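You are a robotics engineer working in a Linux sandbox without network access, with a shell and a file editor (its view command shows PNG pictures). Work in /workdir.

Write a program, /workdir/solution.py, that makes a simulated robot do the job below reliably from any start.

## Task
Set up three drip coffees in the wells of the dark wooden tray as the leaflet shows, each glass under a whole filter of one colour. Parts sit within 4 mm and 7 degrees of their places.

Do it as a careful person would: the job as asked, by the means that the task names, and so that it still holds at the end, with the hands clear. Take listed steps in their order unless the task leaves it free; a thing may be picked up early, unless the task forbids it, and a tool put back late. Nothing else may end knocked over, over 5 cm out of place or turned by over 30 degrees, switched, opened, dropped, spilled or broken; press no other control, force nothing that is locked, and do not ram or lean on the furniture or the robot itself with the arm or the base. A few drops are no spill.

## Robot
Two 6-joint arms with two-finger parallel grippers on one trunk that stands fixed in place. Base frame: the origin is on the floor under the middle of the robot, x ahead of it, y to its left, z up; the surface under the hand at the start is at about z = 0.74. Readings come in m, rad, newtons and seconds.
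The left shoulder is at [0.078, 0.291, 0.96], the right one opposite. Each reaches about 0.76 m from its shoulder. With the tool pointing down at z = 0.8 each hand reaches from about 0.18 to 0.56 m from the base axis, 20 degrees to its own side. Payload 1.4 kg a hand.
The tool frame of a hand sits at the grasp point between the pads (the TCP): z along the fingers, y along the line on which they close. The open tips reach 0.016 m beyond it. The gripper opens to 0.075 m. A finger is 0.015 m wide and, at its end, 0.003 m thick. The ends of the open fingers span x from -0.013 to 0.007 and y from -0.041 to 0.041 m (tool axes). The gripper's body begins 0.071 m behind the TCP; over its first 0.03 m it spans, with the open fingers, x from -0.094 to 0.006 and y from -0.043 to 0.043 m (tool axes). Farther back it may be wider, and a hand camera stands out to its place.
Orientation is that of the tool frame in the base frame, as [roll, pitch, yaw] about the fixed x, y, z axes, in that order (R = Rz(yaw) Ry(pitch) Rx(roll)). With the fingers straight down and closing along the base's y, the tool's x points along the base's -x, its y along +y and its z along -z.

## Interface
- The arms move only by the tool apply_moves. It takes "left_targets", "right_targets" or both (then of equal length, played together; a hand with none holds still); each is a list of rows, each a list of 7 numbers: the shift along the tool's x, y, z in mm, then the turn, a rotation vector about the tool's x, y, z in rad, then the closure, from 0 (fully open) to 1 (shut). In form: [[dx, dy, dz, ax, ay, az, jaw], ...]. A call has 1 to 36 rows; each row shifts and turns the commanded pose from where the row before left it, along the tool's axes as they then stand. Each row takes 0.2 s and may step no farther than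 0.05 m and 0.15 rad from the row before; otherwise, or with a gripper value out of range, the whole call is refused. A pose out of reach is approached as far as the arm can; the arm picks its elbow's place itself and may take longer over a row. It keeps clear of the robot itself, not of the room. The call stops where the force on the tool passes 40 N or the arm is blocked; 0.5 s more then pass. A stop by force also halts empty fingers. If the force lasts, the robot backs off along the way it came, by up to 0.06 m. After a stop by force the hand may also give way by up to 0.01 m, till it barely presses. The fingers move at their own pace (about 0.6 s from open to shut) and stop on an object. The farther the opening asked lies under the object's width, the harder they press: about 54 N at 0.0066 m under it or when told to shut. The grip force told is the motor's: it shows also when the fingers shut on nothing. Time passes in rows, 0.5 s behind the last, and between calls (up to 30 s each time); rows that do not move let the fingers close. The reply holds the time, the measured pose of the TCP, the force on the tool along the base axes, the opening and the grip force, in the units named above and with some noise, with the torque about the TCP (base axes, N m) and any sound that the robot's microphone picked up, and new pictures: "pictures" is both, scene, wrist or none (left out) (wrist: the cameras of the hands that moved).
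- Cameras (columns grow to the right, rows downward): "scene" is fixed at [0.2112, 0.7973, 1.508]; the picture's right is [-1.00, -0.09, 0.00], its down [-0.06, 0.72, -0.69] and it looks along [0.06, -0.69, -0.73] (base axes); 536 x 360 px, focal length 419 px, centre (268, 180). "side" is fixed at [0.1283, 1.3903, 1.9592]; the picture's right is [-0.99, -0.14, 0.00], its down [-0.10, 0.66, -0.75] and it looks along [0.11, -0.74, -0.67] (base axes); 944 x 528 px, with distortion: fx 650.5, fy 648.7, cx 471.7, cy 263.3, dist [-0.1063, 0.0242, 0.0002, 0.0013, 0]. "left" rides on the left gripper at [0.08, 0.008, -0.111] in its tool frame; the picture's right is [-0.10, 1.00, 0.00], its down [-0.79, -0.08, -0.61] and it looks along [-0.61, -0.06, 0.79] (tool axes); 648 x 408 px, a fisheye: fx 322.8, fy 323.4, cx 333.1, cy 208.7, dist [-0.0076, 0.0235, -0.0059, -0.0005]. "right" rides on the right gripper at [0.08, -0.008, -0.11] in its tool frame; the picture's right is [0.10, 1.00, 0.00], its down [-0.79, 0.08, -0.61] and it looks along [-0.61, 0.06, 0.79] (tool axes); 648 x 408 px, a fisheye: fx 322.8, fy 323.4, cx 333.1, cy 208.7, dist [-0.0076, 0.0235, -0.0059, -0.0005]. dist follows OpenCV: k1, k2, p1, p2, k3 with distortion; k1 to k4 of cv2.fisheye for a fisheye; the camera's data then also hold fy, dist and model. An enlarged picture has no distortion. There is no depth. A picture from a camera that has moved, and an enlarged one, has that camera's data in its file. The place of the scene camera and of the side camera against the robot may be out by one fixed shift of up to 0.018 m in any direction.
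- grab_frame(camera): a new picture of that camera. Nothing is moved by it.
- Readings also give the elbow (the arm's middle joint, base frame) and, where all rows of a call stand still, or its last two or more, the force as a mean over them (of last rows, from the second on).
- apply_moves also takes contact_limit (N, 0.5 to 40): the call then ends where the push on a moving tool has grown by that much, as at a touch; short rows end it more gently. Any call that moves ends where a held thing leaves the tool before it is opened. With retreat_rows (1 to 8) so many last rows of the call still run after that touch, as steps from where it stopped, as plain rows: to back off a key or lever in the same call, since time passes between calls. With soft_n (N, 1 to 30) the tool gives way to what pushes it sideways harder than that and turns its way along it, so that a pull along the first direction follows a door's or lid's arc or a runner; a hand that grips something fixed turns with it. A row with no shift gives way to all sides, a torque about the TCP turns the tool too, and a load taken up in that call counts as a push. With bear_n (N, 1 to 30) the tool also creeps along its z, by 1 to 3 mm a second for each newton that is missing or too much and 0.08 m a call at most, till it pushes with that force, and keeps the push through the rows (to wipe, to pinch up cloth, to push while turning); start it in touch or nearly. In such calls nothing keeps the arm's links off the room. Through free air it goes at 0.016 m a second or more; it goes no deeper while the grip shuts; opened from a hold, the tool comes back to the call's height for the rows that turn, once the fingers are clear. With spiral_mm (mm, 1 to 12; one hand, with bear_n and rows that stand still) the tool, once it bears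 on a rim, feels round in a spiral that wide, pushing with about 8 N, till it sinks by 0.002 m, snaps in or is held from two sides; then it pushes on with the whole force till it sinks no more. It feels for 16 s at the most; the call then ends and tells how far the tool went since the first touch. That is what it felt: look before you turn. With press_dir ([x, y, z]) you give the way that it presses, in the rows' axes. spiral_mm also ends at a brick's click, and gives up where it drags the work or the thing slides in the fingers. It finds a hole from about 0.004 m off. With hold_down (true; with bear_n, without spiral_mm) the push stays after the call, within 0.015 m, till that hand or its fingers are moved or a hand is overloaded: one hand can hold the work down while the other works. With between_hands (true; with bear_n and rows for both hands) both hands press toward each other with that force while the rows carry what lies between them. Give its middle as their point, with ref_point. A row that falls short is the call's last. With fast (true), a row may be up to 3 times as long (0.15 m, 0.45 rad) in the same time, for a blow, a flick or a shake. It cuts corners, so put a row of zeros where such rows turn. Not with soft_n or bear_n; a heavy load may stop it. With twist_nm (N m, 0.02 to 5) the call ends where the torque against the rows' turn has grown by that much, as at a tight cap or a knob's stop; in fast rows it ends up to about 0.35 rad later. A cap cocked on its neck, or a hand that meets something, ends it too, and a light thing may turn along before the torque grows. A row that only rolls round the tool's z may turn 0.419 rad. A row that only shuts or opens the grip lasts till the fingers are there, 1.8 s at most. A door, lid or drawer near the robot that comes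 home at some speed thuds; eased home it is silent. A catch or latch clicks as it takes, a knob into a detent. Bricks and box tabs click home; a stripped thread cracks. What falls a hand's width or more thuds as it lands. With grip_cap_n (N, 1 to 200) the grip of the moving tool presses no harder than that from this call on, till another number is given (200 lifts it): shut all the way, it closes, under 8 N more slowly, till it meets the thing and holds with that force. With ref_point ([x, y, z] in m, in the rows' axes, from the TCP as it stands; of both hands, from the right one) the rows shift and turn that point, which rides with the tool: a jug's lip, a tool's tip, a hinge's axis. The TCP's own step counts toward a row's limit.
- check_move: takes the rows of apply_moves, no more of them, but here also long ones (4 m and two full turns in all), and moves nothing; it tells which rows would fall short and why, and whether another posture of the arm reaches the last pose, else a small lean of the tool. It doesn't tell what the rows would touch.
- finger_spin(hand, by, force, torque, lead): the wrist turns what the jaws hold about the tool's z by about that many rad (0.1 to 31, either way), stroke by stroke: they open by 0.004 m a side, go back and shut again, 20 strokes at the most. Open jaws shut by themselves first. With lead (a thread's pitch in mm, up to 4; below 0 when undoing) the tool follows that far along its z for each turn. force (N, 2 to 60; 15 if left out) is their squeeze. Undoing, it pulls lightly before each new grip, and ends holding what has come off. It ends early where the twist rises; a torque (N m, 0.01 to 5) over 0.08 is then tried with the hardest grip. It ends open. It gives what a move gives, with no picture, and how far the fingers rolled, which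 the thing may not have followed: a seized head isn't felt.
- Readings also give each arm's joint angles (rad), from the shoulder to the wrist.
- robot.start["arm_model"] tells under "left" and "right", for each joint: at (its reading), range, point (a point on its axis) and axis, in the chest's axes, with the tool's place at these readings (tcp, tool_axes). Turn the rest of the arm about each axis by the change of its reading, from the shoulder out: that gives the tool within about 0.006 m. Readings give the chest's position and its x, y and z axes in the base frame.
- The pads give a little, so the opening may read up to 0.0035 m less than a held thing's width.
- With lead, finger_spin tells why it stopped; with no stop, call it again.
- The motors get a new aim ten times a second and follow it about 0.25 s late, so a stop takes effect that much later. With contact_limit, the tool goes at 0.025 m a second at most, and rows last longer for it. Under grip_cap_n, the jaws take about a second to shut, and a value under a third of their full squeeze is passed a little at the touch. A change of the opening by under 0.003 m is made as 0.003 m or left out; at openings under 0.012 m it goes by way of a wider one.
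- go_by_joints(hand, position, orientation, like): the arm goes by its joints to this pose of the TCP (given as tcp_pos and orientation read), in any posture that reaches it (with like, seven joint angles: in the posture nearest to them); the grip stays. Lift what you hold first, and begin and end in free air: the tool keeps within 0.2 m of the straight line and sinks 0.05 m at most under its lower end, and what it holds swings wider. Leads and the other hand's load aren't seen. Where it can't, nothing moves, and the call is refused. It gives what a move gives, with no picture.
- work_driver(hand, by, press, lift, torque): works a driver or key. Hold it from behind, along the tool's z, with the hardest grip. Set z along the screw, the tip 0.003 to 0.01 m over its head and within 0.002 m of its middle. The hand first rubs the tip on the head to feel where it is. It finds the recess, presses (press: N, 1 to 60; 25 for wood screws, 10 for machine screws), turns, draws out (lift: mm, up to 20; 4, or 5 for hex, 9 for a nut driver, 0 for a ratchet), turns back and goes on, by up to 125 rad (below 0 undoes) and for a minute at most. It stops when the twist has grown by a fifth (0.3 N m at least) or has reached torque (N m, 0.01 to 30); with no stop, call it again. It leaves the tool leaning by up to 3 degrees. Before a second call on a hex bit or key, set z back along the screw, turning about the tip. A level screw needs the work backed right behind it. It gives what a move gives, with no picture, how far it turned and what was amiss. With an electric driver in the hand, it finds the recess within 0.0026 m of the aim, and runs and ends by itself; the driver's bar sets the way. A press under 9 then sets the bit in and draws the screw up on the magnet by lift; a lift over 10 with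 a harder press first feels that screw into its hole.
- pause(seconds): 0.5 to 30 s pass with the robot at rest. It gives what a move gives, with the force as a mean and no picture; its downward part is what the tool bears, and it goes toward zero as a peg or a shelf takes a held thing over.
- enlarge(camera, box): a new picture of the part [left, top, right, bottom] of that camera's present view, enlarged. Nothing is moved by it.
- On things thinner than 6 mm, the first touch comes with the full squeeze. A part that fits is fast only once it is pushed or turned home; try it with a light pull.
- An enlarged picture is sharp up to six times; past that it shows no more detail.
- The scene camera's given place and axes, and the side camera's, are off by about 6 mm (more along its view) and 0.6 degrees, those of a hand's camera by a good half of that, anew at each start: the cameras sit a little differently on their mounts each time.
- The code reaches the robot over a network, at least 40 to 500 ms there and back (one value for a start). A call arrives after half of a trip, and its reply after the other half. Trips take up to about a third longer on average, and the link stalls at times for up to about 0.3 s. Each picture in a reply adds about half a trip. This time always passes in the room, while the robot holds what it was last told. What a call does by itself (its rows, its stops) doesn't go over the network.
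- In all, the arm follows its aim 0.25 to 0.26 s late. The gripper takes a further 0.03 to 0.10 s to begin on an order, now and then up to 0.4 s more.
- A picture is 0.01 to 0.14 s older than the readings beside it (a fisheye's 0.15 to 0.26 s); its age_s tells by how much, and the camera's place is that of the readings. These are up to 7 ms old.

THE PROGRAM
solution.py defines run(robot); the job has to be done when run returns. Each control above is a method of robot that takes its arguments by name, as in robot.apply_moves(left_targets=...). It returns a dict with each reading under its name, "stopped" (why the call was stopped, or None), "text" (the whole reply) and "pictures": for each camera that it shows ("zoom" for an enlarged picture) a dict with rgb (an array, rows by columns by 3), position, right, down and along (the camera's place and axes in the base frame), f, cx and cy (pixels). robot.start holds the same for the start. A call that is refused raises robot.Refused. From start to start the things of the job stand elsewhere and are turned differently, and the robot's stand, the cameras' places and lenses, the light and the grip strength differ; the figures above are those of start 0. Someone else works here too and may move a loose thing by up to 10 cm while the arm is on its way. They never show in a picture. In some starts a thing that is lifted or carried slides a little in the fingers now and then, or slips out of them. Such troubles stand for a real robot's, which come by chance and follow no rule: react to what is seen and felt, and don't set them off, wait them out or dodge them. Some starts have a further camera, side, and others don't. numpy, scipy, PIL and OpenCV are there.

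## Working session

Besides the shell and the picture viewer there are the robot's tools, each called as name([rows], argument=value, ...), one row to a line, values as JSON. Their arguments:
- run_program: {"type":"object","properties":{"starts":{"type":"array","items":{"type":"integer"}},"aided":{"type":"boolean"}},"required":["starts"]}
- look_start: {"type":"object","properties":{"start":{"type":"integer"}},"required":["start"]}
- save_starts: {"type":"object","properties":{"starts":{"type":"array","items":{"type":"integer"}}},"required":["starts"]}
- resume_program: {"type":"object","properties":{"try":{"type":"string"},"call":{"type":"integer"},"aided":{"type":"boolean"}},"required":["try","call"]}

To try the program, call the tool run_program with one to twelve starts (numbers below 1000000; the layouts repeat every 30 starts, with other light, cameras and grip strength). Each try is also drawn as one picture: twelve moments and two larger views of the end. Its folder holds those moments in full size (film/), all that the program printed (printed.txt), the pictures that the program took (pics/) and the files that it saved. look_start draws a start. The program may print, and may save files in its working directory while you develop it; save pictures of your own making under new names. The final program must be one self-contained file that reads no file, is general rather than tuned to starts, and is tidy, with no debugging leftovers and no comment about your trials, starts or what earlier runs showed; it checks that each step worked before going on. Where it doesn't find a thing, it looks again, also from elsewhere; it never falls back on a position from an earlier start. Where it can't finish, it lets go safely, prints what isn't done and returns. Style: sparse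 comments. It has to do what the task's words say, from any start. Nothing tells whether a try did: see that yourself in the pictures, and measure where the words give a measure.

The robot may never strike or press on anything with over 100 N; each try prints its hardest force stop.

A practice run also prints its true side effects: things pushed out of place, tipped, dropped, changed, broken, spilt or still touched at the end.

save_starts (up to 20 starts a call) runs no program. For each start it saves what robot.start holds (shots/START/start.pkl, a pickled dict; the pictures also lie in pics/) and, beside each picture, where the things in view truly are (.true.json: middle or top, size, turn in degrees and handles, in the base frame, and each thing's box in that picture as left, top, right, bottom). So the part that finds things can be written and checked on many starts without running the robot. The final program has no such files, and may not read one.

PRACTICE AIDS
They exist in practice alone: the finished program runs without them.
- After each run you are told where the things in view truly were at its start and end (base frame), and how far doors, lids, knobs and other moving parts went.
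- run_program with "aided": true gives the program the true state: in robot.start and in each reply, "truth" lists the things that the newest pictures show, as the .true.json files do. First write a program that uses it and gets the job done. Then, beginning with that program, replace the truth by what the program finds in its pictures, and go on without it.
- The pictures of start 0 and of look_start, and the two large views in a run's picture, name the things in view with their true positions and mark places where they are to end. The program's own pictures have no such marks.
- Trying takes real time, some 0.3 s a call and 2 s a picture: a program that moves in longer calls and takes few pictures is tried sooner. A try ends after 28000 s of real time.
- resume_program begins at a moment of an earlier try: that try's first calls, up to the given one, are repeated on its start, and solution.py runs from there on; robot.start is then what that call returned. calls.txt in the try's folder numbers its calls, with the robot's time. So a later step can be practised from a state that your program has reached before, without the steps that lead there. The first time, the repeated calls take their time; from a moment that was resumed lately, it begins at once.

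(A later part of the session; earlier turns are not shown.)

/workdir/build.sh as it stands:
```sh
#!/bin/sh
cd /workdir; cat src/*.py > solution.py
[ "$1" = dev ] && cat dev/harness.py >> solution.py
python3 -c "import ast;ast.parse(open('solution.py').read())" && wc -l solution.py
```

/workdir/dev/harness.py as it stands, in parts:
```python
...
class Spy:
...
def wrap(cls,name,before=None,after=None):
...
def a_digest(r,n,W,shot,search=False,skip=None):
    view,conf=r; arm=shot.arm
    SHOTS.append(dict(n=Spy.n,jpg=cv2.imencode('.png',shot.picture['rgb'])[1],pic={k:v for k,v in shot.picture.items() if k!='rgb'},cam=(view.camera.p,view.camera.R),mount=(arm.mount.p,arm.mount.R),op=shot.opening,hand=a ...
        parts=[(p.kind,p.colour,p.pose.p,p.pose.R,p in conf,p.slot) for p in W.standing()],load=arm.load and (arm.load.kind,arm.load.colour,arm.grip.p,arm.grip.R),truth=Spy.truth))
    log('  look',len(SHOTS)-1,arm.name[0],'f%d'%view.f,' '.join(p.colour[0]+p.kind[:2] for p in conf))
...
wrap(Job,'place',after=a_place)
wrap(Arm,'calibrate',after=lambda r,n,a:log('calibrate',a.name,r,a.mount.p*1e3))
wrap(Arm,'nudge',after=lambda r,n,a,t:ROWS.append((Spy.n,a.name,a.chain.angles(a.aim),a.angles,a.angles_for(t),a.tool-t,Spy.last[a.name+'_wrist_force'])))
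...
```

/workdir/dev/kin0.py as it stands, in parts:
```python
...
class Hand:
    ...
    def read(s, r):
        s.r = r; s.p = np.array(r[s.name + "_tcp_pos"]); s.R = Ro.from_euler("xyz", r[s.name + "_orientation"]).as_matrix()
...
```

View /workdir/runs/012_start8/film.png

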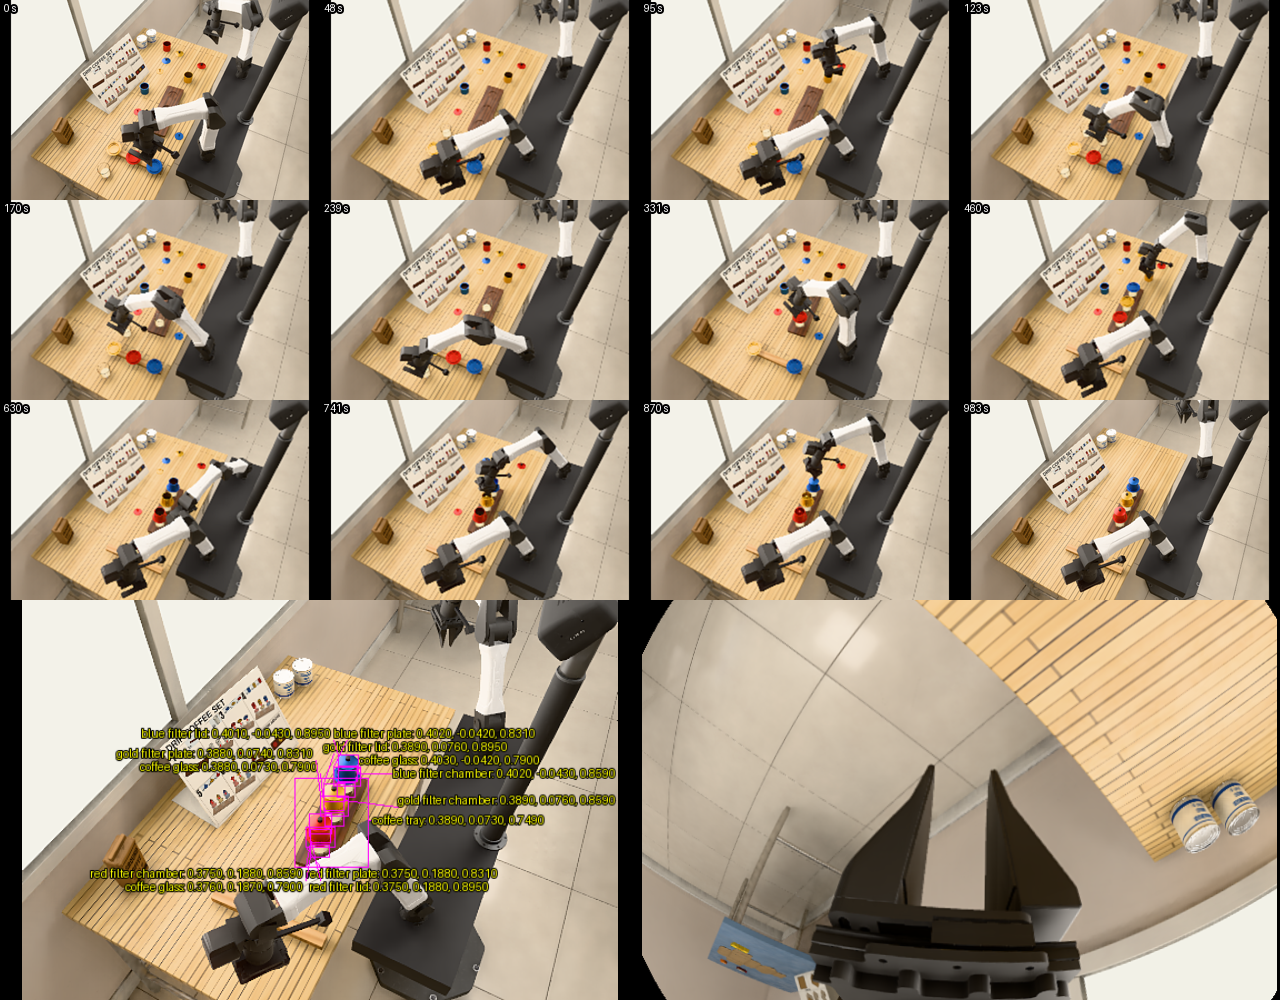

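```bash
cd /workdir; wc -l runs/012_start8/log.txt; head -150 runs/012_start8/log.txt | cut -c1-170
```

```text
414 runs/012_start8/log.txt
   7    10 calibrate left True [  85.9   10.8 -116.8]
   9    12   look 0 l f359 bpl rpl gpl cgl
  12    18   look 1 l f359 bpl rpl gpl bpr rpr cgl
  15    22   look 2 l f359 bpl rpl cgl bpr gpl rpr cgl bch wtr cgl
  18    27   look 3 l f359 gpl cgl cgl gpr
  21    32   look 4 l f359 wtr rpr bch bli gli rli
  24    37   look 5 l f359 wtr rpr bch bli gli gch
  27    42   look 6 l f359 bpr wtr cgl rpr
  31    50 calibrate right True [  84.1   -4.4 -114.4]
  33    52   look 7 r f359 gli rli
  36    56   look 8 r f359 rli gch gli
  39    61   look 9 r f359 rli gch gli bli wtr bch
  42    65   look 10 r f359 gli bli rch
  45    71   look 11 r f359 wtr bli bch rpr gpr cgl
  48    76   look 12 r f359 gch wtr bpr bch rpr cgl cgl
  51    80   look 13 r f359 gch rli wtr gpr bpr
  51    80   look 14 l f359 bpl rpl gpl cgl
  51    80   look 15 l f359 bpl rpl gpl bpr rpr cgl
  51    80   look 16 l f359 bpl rpl cgl bpr gpl rpr cgl bch wtr cgl
  51    80   look 17 l f359 gpl cgl cgl gpr
  51    80   look 18 l f359 wtr rpr bch bli gli rli
  51    80   look 19 l f359 wtr rpr bch bli gli gch
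  51    80   look 20 l f359 bpr wtr cgl rpr
  51    80   look 21 r f359 gli rli
  51    80   look 22 r f359 rli gch gli
  51    80   look 23 r f359 rli gch gli bli wtr bch
  51    80   look 24 r f359 gli bli rch gpr
  51    80   look 25 r f359 gpr wtr bli bch rpr cgl
  51    80   look 26 r f359 gch wtr bpr bch rpr cgl cgl
  51    80   look 27 r f359 gch rli wtr gpr bpr
  51    80 left dq [-1.9  0.1 -0.1 -1.8  0.5  2.1] tool [-0.9  1.1 -3.3] [-0.0 -0.1 -0.0] base [ 0.4 -1.4 -2.4]
  51    80 right dq [-1.4  0.1 -0.2  2.5 -0.4  0.1] tool [-0.8 -0.6 -4.5] [ 0.2 -0.1  0.1] base [-0.5  1.2 -4.4]
  51    80 missing
  51    80 PICK clear glass left tilt 0.3 cost 0.0 slot 0 spot None
  56   105   look 28 l f359 rpl cgl cgl gpl rpr cgl
  59   109      fit cgl q0.65 s1.00 d[ 0.0 -0.2  0.1] lean0.1
  59   109   look 29 l f881 cgl
  62   112      fit cgl q0.64 s1.00 d[-0.3  0.4  0.1] lean0.1
  62   112   look 30 l f802 cgl
  69   118   lower True 7 off [ 0.3 -0.4  0.1] turn [0.0 0.1 0.0]
  73   123      grip True [16.8  0.2 70.2] lean 1.0 axis [-17.0  -0.1]
  73   123  picked True open 60.5
  76   127      grip True [16.8  0.1 70.3] lean 1.3 axis [-17.0  -0.1]
  76   127   look 31 l f755 wtr
  79   129      grip True [16.8  0.1 70.3] lean 1.2 axis [-17.0  -0.1]
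  79   129   look 32 l f768 wtr
  88   138   lower True 9 off [-0.5 -0.4 10.9] turn [0.1 0.4 0.0]
  90   139      grip True [16.7  0.1 70.3] lean 0.3 axis [-17.0  -0.1]
  90   139   look 33 l f759 wtr
  97   146   lower True 7 off [-0.5 -0.1 -0.4] turn [0.2 0.5 0.0]
 101   151   look 34 l f881 wtr rpr
 101   151      fit cgl q0.70 s0.94 d[ 0.2  0.3 -0.9] lean0.2
 101   151  placed clear glass truth (array([376.0, 187.0, 751.0]), 0) 
 101   151 PICK clear glass left tilt 0.3 cost 0.0 slot 1 spot None
 105   156      fit rpl q0.94 s0.27 d[ 0.2  2.1 -1.0] lean0.9
 105   156   look 35 l f359 rpl cgl gpl rpr
 108   160      fit cgl q0.61 s1.00 d[-0.1  0.1  0.3] lean0.1
 108   160   look 36 l f894 cgl
 111   162      fit cgl q0.61 s1.00 d[ 0.1 -0.1  0.1] lean0.1
 111   162   look 37 l f813 cgl
 120   171   lower True 9 off [-0.4 -0.5 -2.7] turn [-0.0  0.2 -0.3]
 124   175      grip True [16.7 -0.5 68.9] lean 1.9 axis [-16.7   0.4]
 124   175  picked True open 60.8
 127   182      grip True [16.7 -0.5 68.9] lean 1.0 axis [-16.7   0.4]
 127   182   look 38 l f749 wtr
 130   184      grip True [16.7 -0.5 68.9] lean 1.1 axis [-16.7   0.4]
 130   184      fit wtr q0.70 s0.28 d[-0.2 -0.3  0.4] lean0.3
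 130   184   look 39 l f777 wtr
 136   190   lower True 6 off [-1.2  0.2 12.5] turn [0.2 0.4 0.1]
 138   192      grip True [16.7 -0.6 69.0] lean 0.5 axis [-16.7   0.5]
 138   192      fit wtr q0.73 s0.26 d[ 0.0 -0.4  0.4] lean0.3
 138   192   look 40 l f761 wtr
 150   203   lower True 12 off [-0.9  0.3 -0.0] turn [0.4 0.4 0.0]
 154   208   look 41 l f876 wtr
 154   208      fit cgl q0.68 s0.92 d[-1.3  1.0 -0.2] lean0.5
 154   208  placed clear glass truth (array([388.0,  73.0, 751.0]), 0) 
 154   208 PICK clear glass left tilt 0.4 cost 0.2 slot 2 spot None
 158   217   look 42 l f359 cgl gpl
 161   220      fit cgl q0.59 s1.00 d[-0.6  0.1  0.7] lean0.2
 161   220   look 43 l f938 cgl
 164   223      fit cgl q0.63 s1.00 d[-0.2 -0.1  0.3] lean0.1
 164   223   look 44 l f837 cgl
 182   240   lower True 18 off [ 0.4 -0.1 -0.1] turn [ 0.1 -0.2 -0.1]
 186   244      grip True [26.1  0.4 69.3] lean 1.9 axis [-22.5  -0.2]
 186   244  picked True open 60.1
 189   254      grip True [26.1  0.3 69.3] lean 1.0 axis [-22.6  -0.1]
 189   254   look 45 l f758 gch
 192   256      grip True [26.2  0.3 69.3] lean 1.3 axis [-22.6  -0.1]
 192   256   look 46 l f755 gch
 201   265   lower True 9 off [-1.1  0.6 11.6] turn [0.6 0.4 0.1]
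 203   266      grip True [26.2  0.3 69.3] lean 0.6 axis [-22.6  -0.1]
 203   266   look 47 l f752 gch
 213   276   lower True 10 off [ 1.1 -0.9 -0.2] turn [ 0.2  0.1 -0.0]
 217   281   look 48 l f932 
 217   281      fit cgl q0.66 s1.00 d[ 0.8 -0.9 -0.1] lean0.3
 217   281  placed clear glass truth (array([403.0, -42.0, 751.0]), 0) 
 217   281 PICK red plate left tilt 0.3 cost 0.0 slot 0 spot None
 221   289      fit bpl q0.92 s0.48 d[-0.5  1.0 -0.7] lean1.2
 221   289      fit rpl q0.93 s1.00 d[ 0.1  0.7 -1.2] lean0.6
 221   289   look 49 l f359 bpl rpl gpl
 224   293      fit rpl q0.81 s1.00 d[-0.4 -0.4 -0.0] lean0.2
 224   293   look 50 l f795 rpl
 227   295      fit rpl q0.80 s0.99 d[0.1 0.3 0.3] lean0.1
 227   295   look 51 l f765 rpl
 233   301   lower True 6 off [0.1 0.3 0.2] turn [-0.1  0.1 -0.0]
 237   305      grip True [ 4.3 -0.0 26.2] lean 0.7 axis [-17.3  -0.0]
 237   305  picked True open 64.1
 240   310      grip True [ 4.3 -0.0 26.2] lean 0.9 axis [-17.3  -0.0]
 240   310   look 52 l f822 cgl cgl
 243   313      grip True [ 4.3 -0.0 26.2] lean 0.6 axis [-17.3  -0.0]
 243   313   look 53 l f813 cgl cgl
 248   318   lower True 5 off [ 0.1 -0.0 11.7] turn [ 0.0 -0.0  0.1]
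 250   319      grip True [ 4.3 -0.0 26.2] lean 0.1 axis [-17.2  -0.0]
 250   319      fit cgl q0.65 s0.33 d[ 0.5 -0.3 -3.0] lean0.7
 250   319   look 54 l f776 cgl cgl rpr
 255   324   lower True 5 off [-0.1 -0.4  0.1] turn [ 0.0 -0.0  0.2]
 259   329   look 55 l f832 cgl rpr
 259   329      fit rpl q0.80 s1.00 d[0.1 0.2 0.0] lean0.2
 259   329  placed red plate truth (array([376.0, 188.0, 823.0]), 0) true rel [ 0.0  1.0 72.0] est rel [ 0.1  0.2 72.0]
 259   329 PICK gold plate left tilt 0.3 cost 0.0 slot 1 spot None
 263   336      fit gpl q0.73 s1.00 d[-0.2  1.0 -0.7] lean0.3
 263   336   look 56 l f359 gpl
 266   339      fit gpl q0.59 s1.00 d[-0.1  0.0  0.5] lean0.2
 266   339   look 57 l f793 gpl
 269   342      fit gpl q0.61 s1.00 d[-0.0 -0.0  0.4] lean0.2
 269   342   look 58 l f770 gpl
 276   349   lower True 7 off [ 0.0  0.1 -0.7] turn [-0.0  0.3 -0.0]
 280   353      grip True [ 6.3  0.1 26.5] lean 1.3 axis [-16.8  -0.3]
 280   353  picked True open 64.8
 283   359      grip True [ 6.2  0.1 26.6] lean 0.3 axis [-16.7  -0.4]
 283   359   look 59 l f802 cgl cgl
 286   362      grip True [ 6.1  0.1 26.7] lean 0.2 axis [-16.7  -0.4]
 286   362   look 60 l f800 cgl cgl
 291   367   lower True 5 off [-0.5 -0.2 11.7] turn [ 0.1  0.2 -0.1]
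 293   368      grip True [ 6.1  0.1 26.7] lean 0.4 axis [-16.7  -0.4]
 293   368      fit cgl q0.61 s0.31 d[ 0.3 -0.4 -2.1] lean0.5
 293   368   look 61 l f757 cgl cgl
 300   375   lower True 7 off [-0.4 -0.0 -0.1] turn [0.0 0.2 0.0]
 304   380   look 62 l f808 cgl
 304   380      fit gpl q0.68 s1.00 d[-0.6  0.4  0.5] lean0.4
 304   380  placed gold plate truth (array([387.0,  73.0, 823.0]), 0) true rel [-1.0  0.0 72.0] est rel [-0.4  0.2 72.1]
 304   380 PICK blue plate left tilt 0.3 cost 0.1 slot 2 spot None
 308   387      fit bpl q0.92 s1.00 d[-1.3  1.1 -0.6] lean0.5
 308   387   look 63 l f359 bpl
 311   391      fit bpl q0.80 s1.00 d[-0.2 -0.3 -0.0] lean0.5
 311   391   look 64 l f798 bpl
 314   393      fit bpl q0.77 s0.99 d[ 0.1 -0.2 -0.2] lean0.5
 314   393   look 65 l f776 bpl
 318   397   lower True 4 off [0.1 0.5 0.3] turn [-0.3 -0.3 -0.0]
 322   401      grip True [ 5.2  0.1 27.0] lean 0.6 axis [-17.2  -0.6]
```

```bash
cd /workdir; sed -n '150,420p' runs/012_start8/log.txt | grep -v "  look \|fit .*None" | grep "PICK\|picked\|placed\|lower\|SOUND\|STOP" | cut -c1-150; sed -n '150,420p' runs/012_start8/log.txt | grep "fit" | awk '{print $4,$5,$6}' | tr '\n' ';' | cut -c1-2500
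```

```text
 322   401  picked True open 64.8
 333   416   lower True 5 off [-0.2 -0.1 11.8] turn [ 0.1  0.1 -0.0]
 341   423   lower True 6 off [-0.2  0.7  0.5] turn [0.2 0.2 0.0]
 345   428  placed blue plate truth (array([402.0, -42.0, 823.0]), 0) true rel [-1.0  0.0 72.0] est rel [-0.6 -0.1 72.2]
 345   428 PICK gold chamber right tilt 0.3 cost 0.0 slot 1 spot None
 362   456   lower True 6 off [-0.5  0.0  0.4] turn [0.1 0.1 0.0]
 366   460  picked True open 57.2
 375   472   lower True 3 off [-0.4 -1.3 14.3] turn [-0.3  0.1 -0.1]
 394   489   lower True 17 off [0.0 1.2 0.6] turn [ 0.4 -0.4 -0.0]
 398   495  placed gold chamber truth (array([388.0,  76.0, 831.0]), 0) true rel [0.0 1.0 8.0] est rel [-0.1  0.4  7.9]
 398   495 PICK red chamber right tilt 0.6 cost 1.4 slot 0 spot None
 415   519   lower True 7 off [-1.1 -0.1 -0.4] turn [0.2 0.6 0.0]
 419   524  picked True open 56.9
 429   540   lower True 3 off [ 0.2 -0.2 14.0] turn [-0.3  0.0 -0.0]
 437   548   lower True 6 off [ 0.5 -0.3 -0.0] turn [-0.2 -0.1 -0.2]
 441   552  placed red chamber truth (array([377.0, 188.0, 831.0]), 0) true rel [1.0 0.0 8.0] est rel [ 0.1 -0.5  7.6]
 441   552 PICK blue chamber right tilt 0.5 cost 1.4 slot 2 spot None
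 466   582   lower True 15 off [-0.9 -0.6 -1.3] turn [-0.4  0.6  0.1]
 470   587  picked True open 57.6
 480   599   lower True 4 off [-0.2 -0.2 14.7] turn [-0.2  0.3 -0.1]
 496   613   lower True 14 off [-0.4 -0.4  0.1] turn [-0.2  0.1  0.1]
 500   619  placed blue chamber truth (array([402.0, -42.0, 831.0]), 0) true rel [-1.0  0.0  8.0] est rel [-0.8 -1.3  7.6]
 500   619 PICK blue press right tilt 0.3 cost 0.0 slot 2 spot None
 514   638   lower True 4 off [0.6 0.8 0.3] turn [ 0.1 -0.0 -0.1]
 518   643  picked True open 10.8
 529   658   lower True 5 off [ 0.0 -0.8 39.0] turn [-0.5  0.2  0.1]
 544   672   lower True 13 off [ 0.0 -0.1 -0.4] turn [ 0.3 -0.1 -0.1]
 548   677  placed blue press truth (array([402.0, -44.0, 853.0]), 0) true rel [ 0.0 -1.0 22.0] est rel [-0.6 -1.1 22.5]
 548   677 PICK gold press right tilt 0.4 cost 0.4 slot 1 spot None
 564   696   lower True 6 off [-0.8  0.2 -1.9] turn [-0.1  0.1 -0.0]
 568   701  picked True open 10.8
 577   714   lower True 3 off [ 0.2  0.7 40.0] turn [-0.2  0.0  0.0]
 596   732   lower True 17 off [0.9 0.1 0.7] turn [ 0.4 -0.6 -0.0]
 600   736  placed gold press truth (array([389.0,  77.0, 853.0]), 0) true rel [ 0.0  1.0 22.0] est rel [-0.1  0.1 21.9]
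 600   736 PICK red press left tilt 0.3 cost 0.5 slot 0 spot None
 621   773   lower True 10 off [-0.7  0.4  0.5] turn [-0.2  0.2  0.1]
 625   778  picked True open 10.8
 636   792   lower True 5 off [-0.3  0.3 40.7] turn [ 0.1 -0.1  0.1]
 652   806   lower True 14 off [-0.2  0.5  0.1] turn [-0.0 -0.2  0.2]
 656   811  placed red press truth (array([376.0, 189.0, 853.0]), 0) true rel [ 0.0  1.0 22.0] est rel [-0.6  0.2 22.3]
 656   811 PICK blue lid right tilt 0.4 cost 0.2 slot 2 spot None
 673   838   lower True 6 off [0.2 0.1 0.1] turn [-0.1  0.3 -0.0]
 677   842  picked True open 13.7
 687   856   lower True 4 off [ 0.1 -1.0 12.2] turn [-0.2  0.0  0.0]
 695   863   lower True 6 off [0.6 0.1 0.2] turn [ 0.3  0.1 -0.0]
 699   868  placed blue lid truth (array([401.0, -43.0, 881.0]), 0) true rel [-1.0  0.0 50.0] est rel [ 1.0  0.2 49.8]
 699   868 PICK gold lid right tilt 0.4 cost 0.2 slot 1 spot None
 715   889   lower True 6 off [-0.3 -0.4 -0.5] turn [-0.2 -0.2 -0.1]
 719   894  picked True open 13.7
 730   910   lower True 5 off [ 0.9  0.9 11.8] turn [ 0.2 -0.2 -0.0]
 738   918   lower True 6 off [-0.5 -0.6  0.1] turn [-0.1  0.0 -0.1]
 742   923  placed gold lid truth (array([389.0,  76.0, 881.0]), 0) true rel [ 0.0  0.0 50.0] est rel [-0.2  1.0 49.8]
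 742   923 PICK red lid right tilt 0.6 cost 1.6 slot 0 spot None
 757   943   lower True 5 off [-0.1  0.2  0.2] turn [-0.3  0.1 -0.1]
 761   948  picked True open 13.7
 770   963   lower True 3 off [ 0.0  0.1 11.8] turn [-0.1  0.1  0.1]
 777   970   lower True 5 off [-0.7 -1.0  0.7] turn [-0.2  0.3  0.2]
 781   975  placed red lid truth (array([375.0, 188.0, 881.0]), 0) true rel [ 0.0  0.0 50.0] est rel [ 0.2  0.5 49.8]
cgl q0.62 s0.40;bpl q0.82 s1.00;gch q0.81 s1.00;gch q0.78 s1.00;gch q0.76 s1.00;gpl q0.73 s0.58;gpl q0.61 s0.50;gpl q0.62 s0.52;gpl q0.62 s0.53;gch q0.76 s0.97;bli q0.96 s0.33;rch q0.94 s1.00;rch q0.90 s1.00;rch q0.92 s1.00;rpl q0.76 s0.61;rpl q0.77 s0.59;rpl q0.74 s0.61;rpl q0.72 s0.47;rch q0.82 s0.90;bch q0.95 s1.00;bch q0.88 s1.00;bch q0.88 s1.00;bpl q0.84 s0.67;bpl q0.83 s0.60;bpl q0.82 s0.58;bpl q0.76 s0.53;bch q0.88 s0.88;bpr q0.83 s1.00;rpl q0.84 s0.30;bpr q0.66 s1.00;bpr q0.65 s1.00;bch q0.87 s0.60;bpl q0.83 s0.51;bch q0.83 s0.62;bpl q0.82 s0.51;bch q0.75 s0.79;bpl q0.76 s0.51;bpr q0.67 s0.64;gpr q0.72 s1.00;bli q0.90 s1.00;gpr q0.55 s1.00;gpr q0.55 s1.00;gch q0.81 s0.78;gch q0.81 s0.67;gpl q0.65 s0.53;gch q0.84 s0.66;gpl q0.67 s0.53;gch q0.73 s0.86;gpl q0.62 s0.52;gpr q0.56 s0.61;rpr q0.79 s1.00;rpr q0.63 s1.00;rpr q0.64 s1.00;rch q0.83 s0.65;rpl q0.85 s0.52;rch q0.82 s0.65;rpl q0.85 s0.52;rch q0.79 s0.86;rpl q0.81 s0.52;rpr q0.74 s0.56;bli q0.93 s1.00;gli q0.72 s0.63;bli q0.70 s1.00;bli q0.71 s1.00;bpr q0.79 s0.51;bch q0.83 s0.63;bpl q0.84 s0.47;bpr q0.87 s0.32;bch q0.83 s0.57;bpl q0.83 s0.46;bch q0.81 s0.47;bpl q0.82 s0.46;bpl q0.79 s0.52;bli q0.70 s1.00;gli q0.72 s1.00;gli q0.61 s1.00;gli q0.59 s1.00;gpr q0.75 s0.51;gch q0.74 s0.74;gpl q0.69 s0.48;gpr q0.72 s0.30;gch q0.72 s0.63;gpl q0.67 s0.45;gch q0.72 s0.55;gpl q0.65 s0.47;gch None ;gpl q0.63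 s0.49;gli q0.52 s1.00;rli q0.87 s1.00;rli q0.66 s1.00;rli q0.66 s1.00;rpr q0.67 s0.40;rch q0.80 s0.71;rpl q0.79 s0.38;rch q0.79 s0.57;rpl q0.76 s0.42;rch q0.79 s0.55;rpl q0.77 s0.43;rpl q0.70 s0.35;rli q0.57 s1.00;
```

```bash
cd /workdir; du -sh runs/012_start8/*; ls runs/012_start8/pics | head -20; ls runs/012_start8/pics | wc -l; df -h . | tail -1; python3 - <<'E'
import pickle
S,R=pickle.load(open('runs/012_start8/shots.pkl','rb'))
print(len(S)); print(S[60]['truth'][:2]); print([t['name'] for t in S[60]['truth']])
E
```

```text
20K	runs/012_start8/calls.txt
3.2M	runs/012_start8/film
1.6M	runs/012_start8/film.png
28K	runs/012_start8/log.txt
75M	runs/012_start8/pics
4.0K	runs/012_start8/printed.txt
73M	runs/012_start8/shots.pkl
64K	runs/012_start8/solution.py
000_left.json
000_left.png
000_right.json
000_right.png
000_scene.json
000_scene.png
000_side.json
000_side.png
008_zoom.json
008_zoom.png
010_zoom.json
010_zoom.png
014_zoom.json
014_zoom.png
018_zoom.json
018_zoom.png
021_zoom.json
021_zoom.png
025_zoom.json
025_zoom.png
280
/dev/vda        252G  2.5G   79G   4% /
133
[{'name': 'coffee tray', 'centre': [0.389, 0.073, 0.749], 'size': [0.36, 0.11, 0.018], 'yaw': -84.0, 'tilt': 0, 'foot_top_z': [0.74, 0.758]}, {'name': 'coffee glass', 'centre': [0.388, 0.073, 0.79], 'size': [0.06, 0.062, 0.078], 'yaw': 73.0, 'tilt': 0, 'foot_top_z': [0.751, 0.829]}]
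['coffee tray', 'coffee glass', 'red filter plate', 'red filter chamber', 'red filter press', 'red filter lid', 'coffee glass', 'gold filter plate', 'gold filter chamber', 'gold filter press', 'gold filter lid', 'coffee glass', 'blue filter plate', 'blue filter chamber', 'blue filter press', 'blue filter lid']
```

```bash
cd /workdir; python3 - <<'E'
import pickle,cv2,numpy as np
S,R=pickle.load(open('runs/012_start8/shots.pkl','rb'))
for i in (0,5,60,120):
    a=cv2.imdecode(S[i]['jpg'],1); b=cv2.imread('runs/012_start8/pics/%03d_zoom.png'%(S[i]['n']+1)); print(S[i]['n'],a.shape,b is not None and np.abs(a[:,:,::-1].astype(int)-b).max())
p='dev/harness.py'; s=open(p).read()
s=s.replace("jpg=cv2.imencode('.png',shot.picture['rgb'])[1],","")
s=s.replace("n=Spy.n,pic=","n=getattr(shot,'n',Spy.n),pic=")
s=s.replace("wrap(Arm,'calibrate'","wrap(Arm,'shoot',after=lambda r,n,a,around=None:setattr(r,'n',Spy.n))\nwrap(Arm,'calibrate'")
open(p,'w').write(s)
E
grep -n "n=getattr" dev/harness.py | cut -c1-120; ./build.sh dev
```

```text
9 (648, 648, 3) 0
24 (648, 648, 3) 249
286 (648, 648, 3) False
706 (648, 648, 3) False
35:    SHOTS.append(dict(n=getattr(shot,'n',Spy.n),pic={k:v for k,v in shot.picture.items() if k!='rgb'},cam=(view.camer
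1374 solution.py[ WARN:0@0.146] global loadsave.cpp:275 findDecoder imread_('runs/012_start8/pics/287_zoom.png'): can't open/read file: check file path/integrity
[ WARN:0@0.156] global loadsave.cpp:275 findDecoder imread_('runs/012_start8/pics/707_zoom.png'): can't open/read file: check file path/integrity
```

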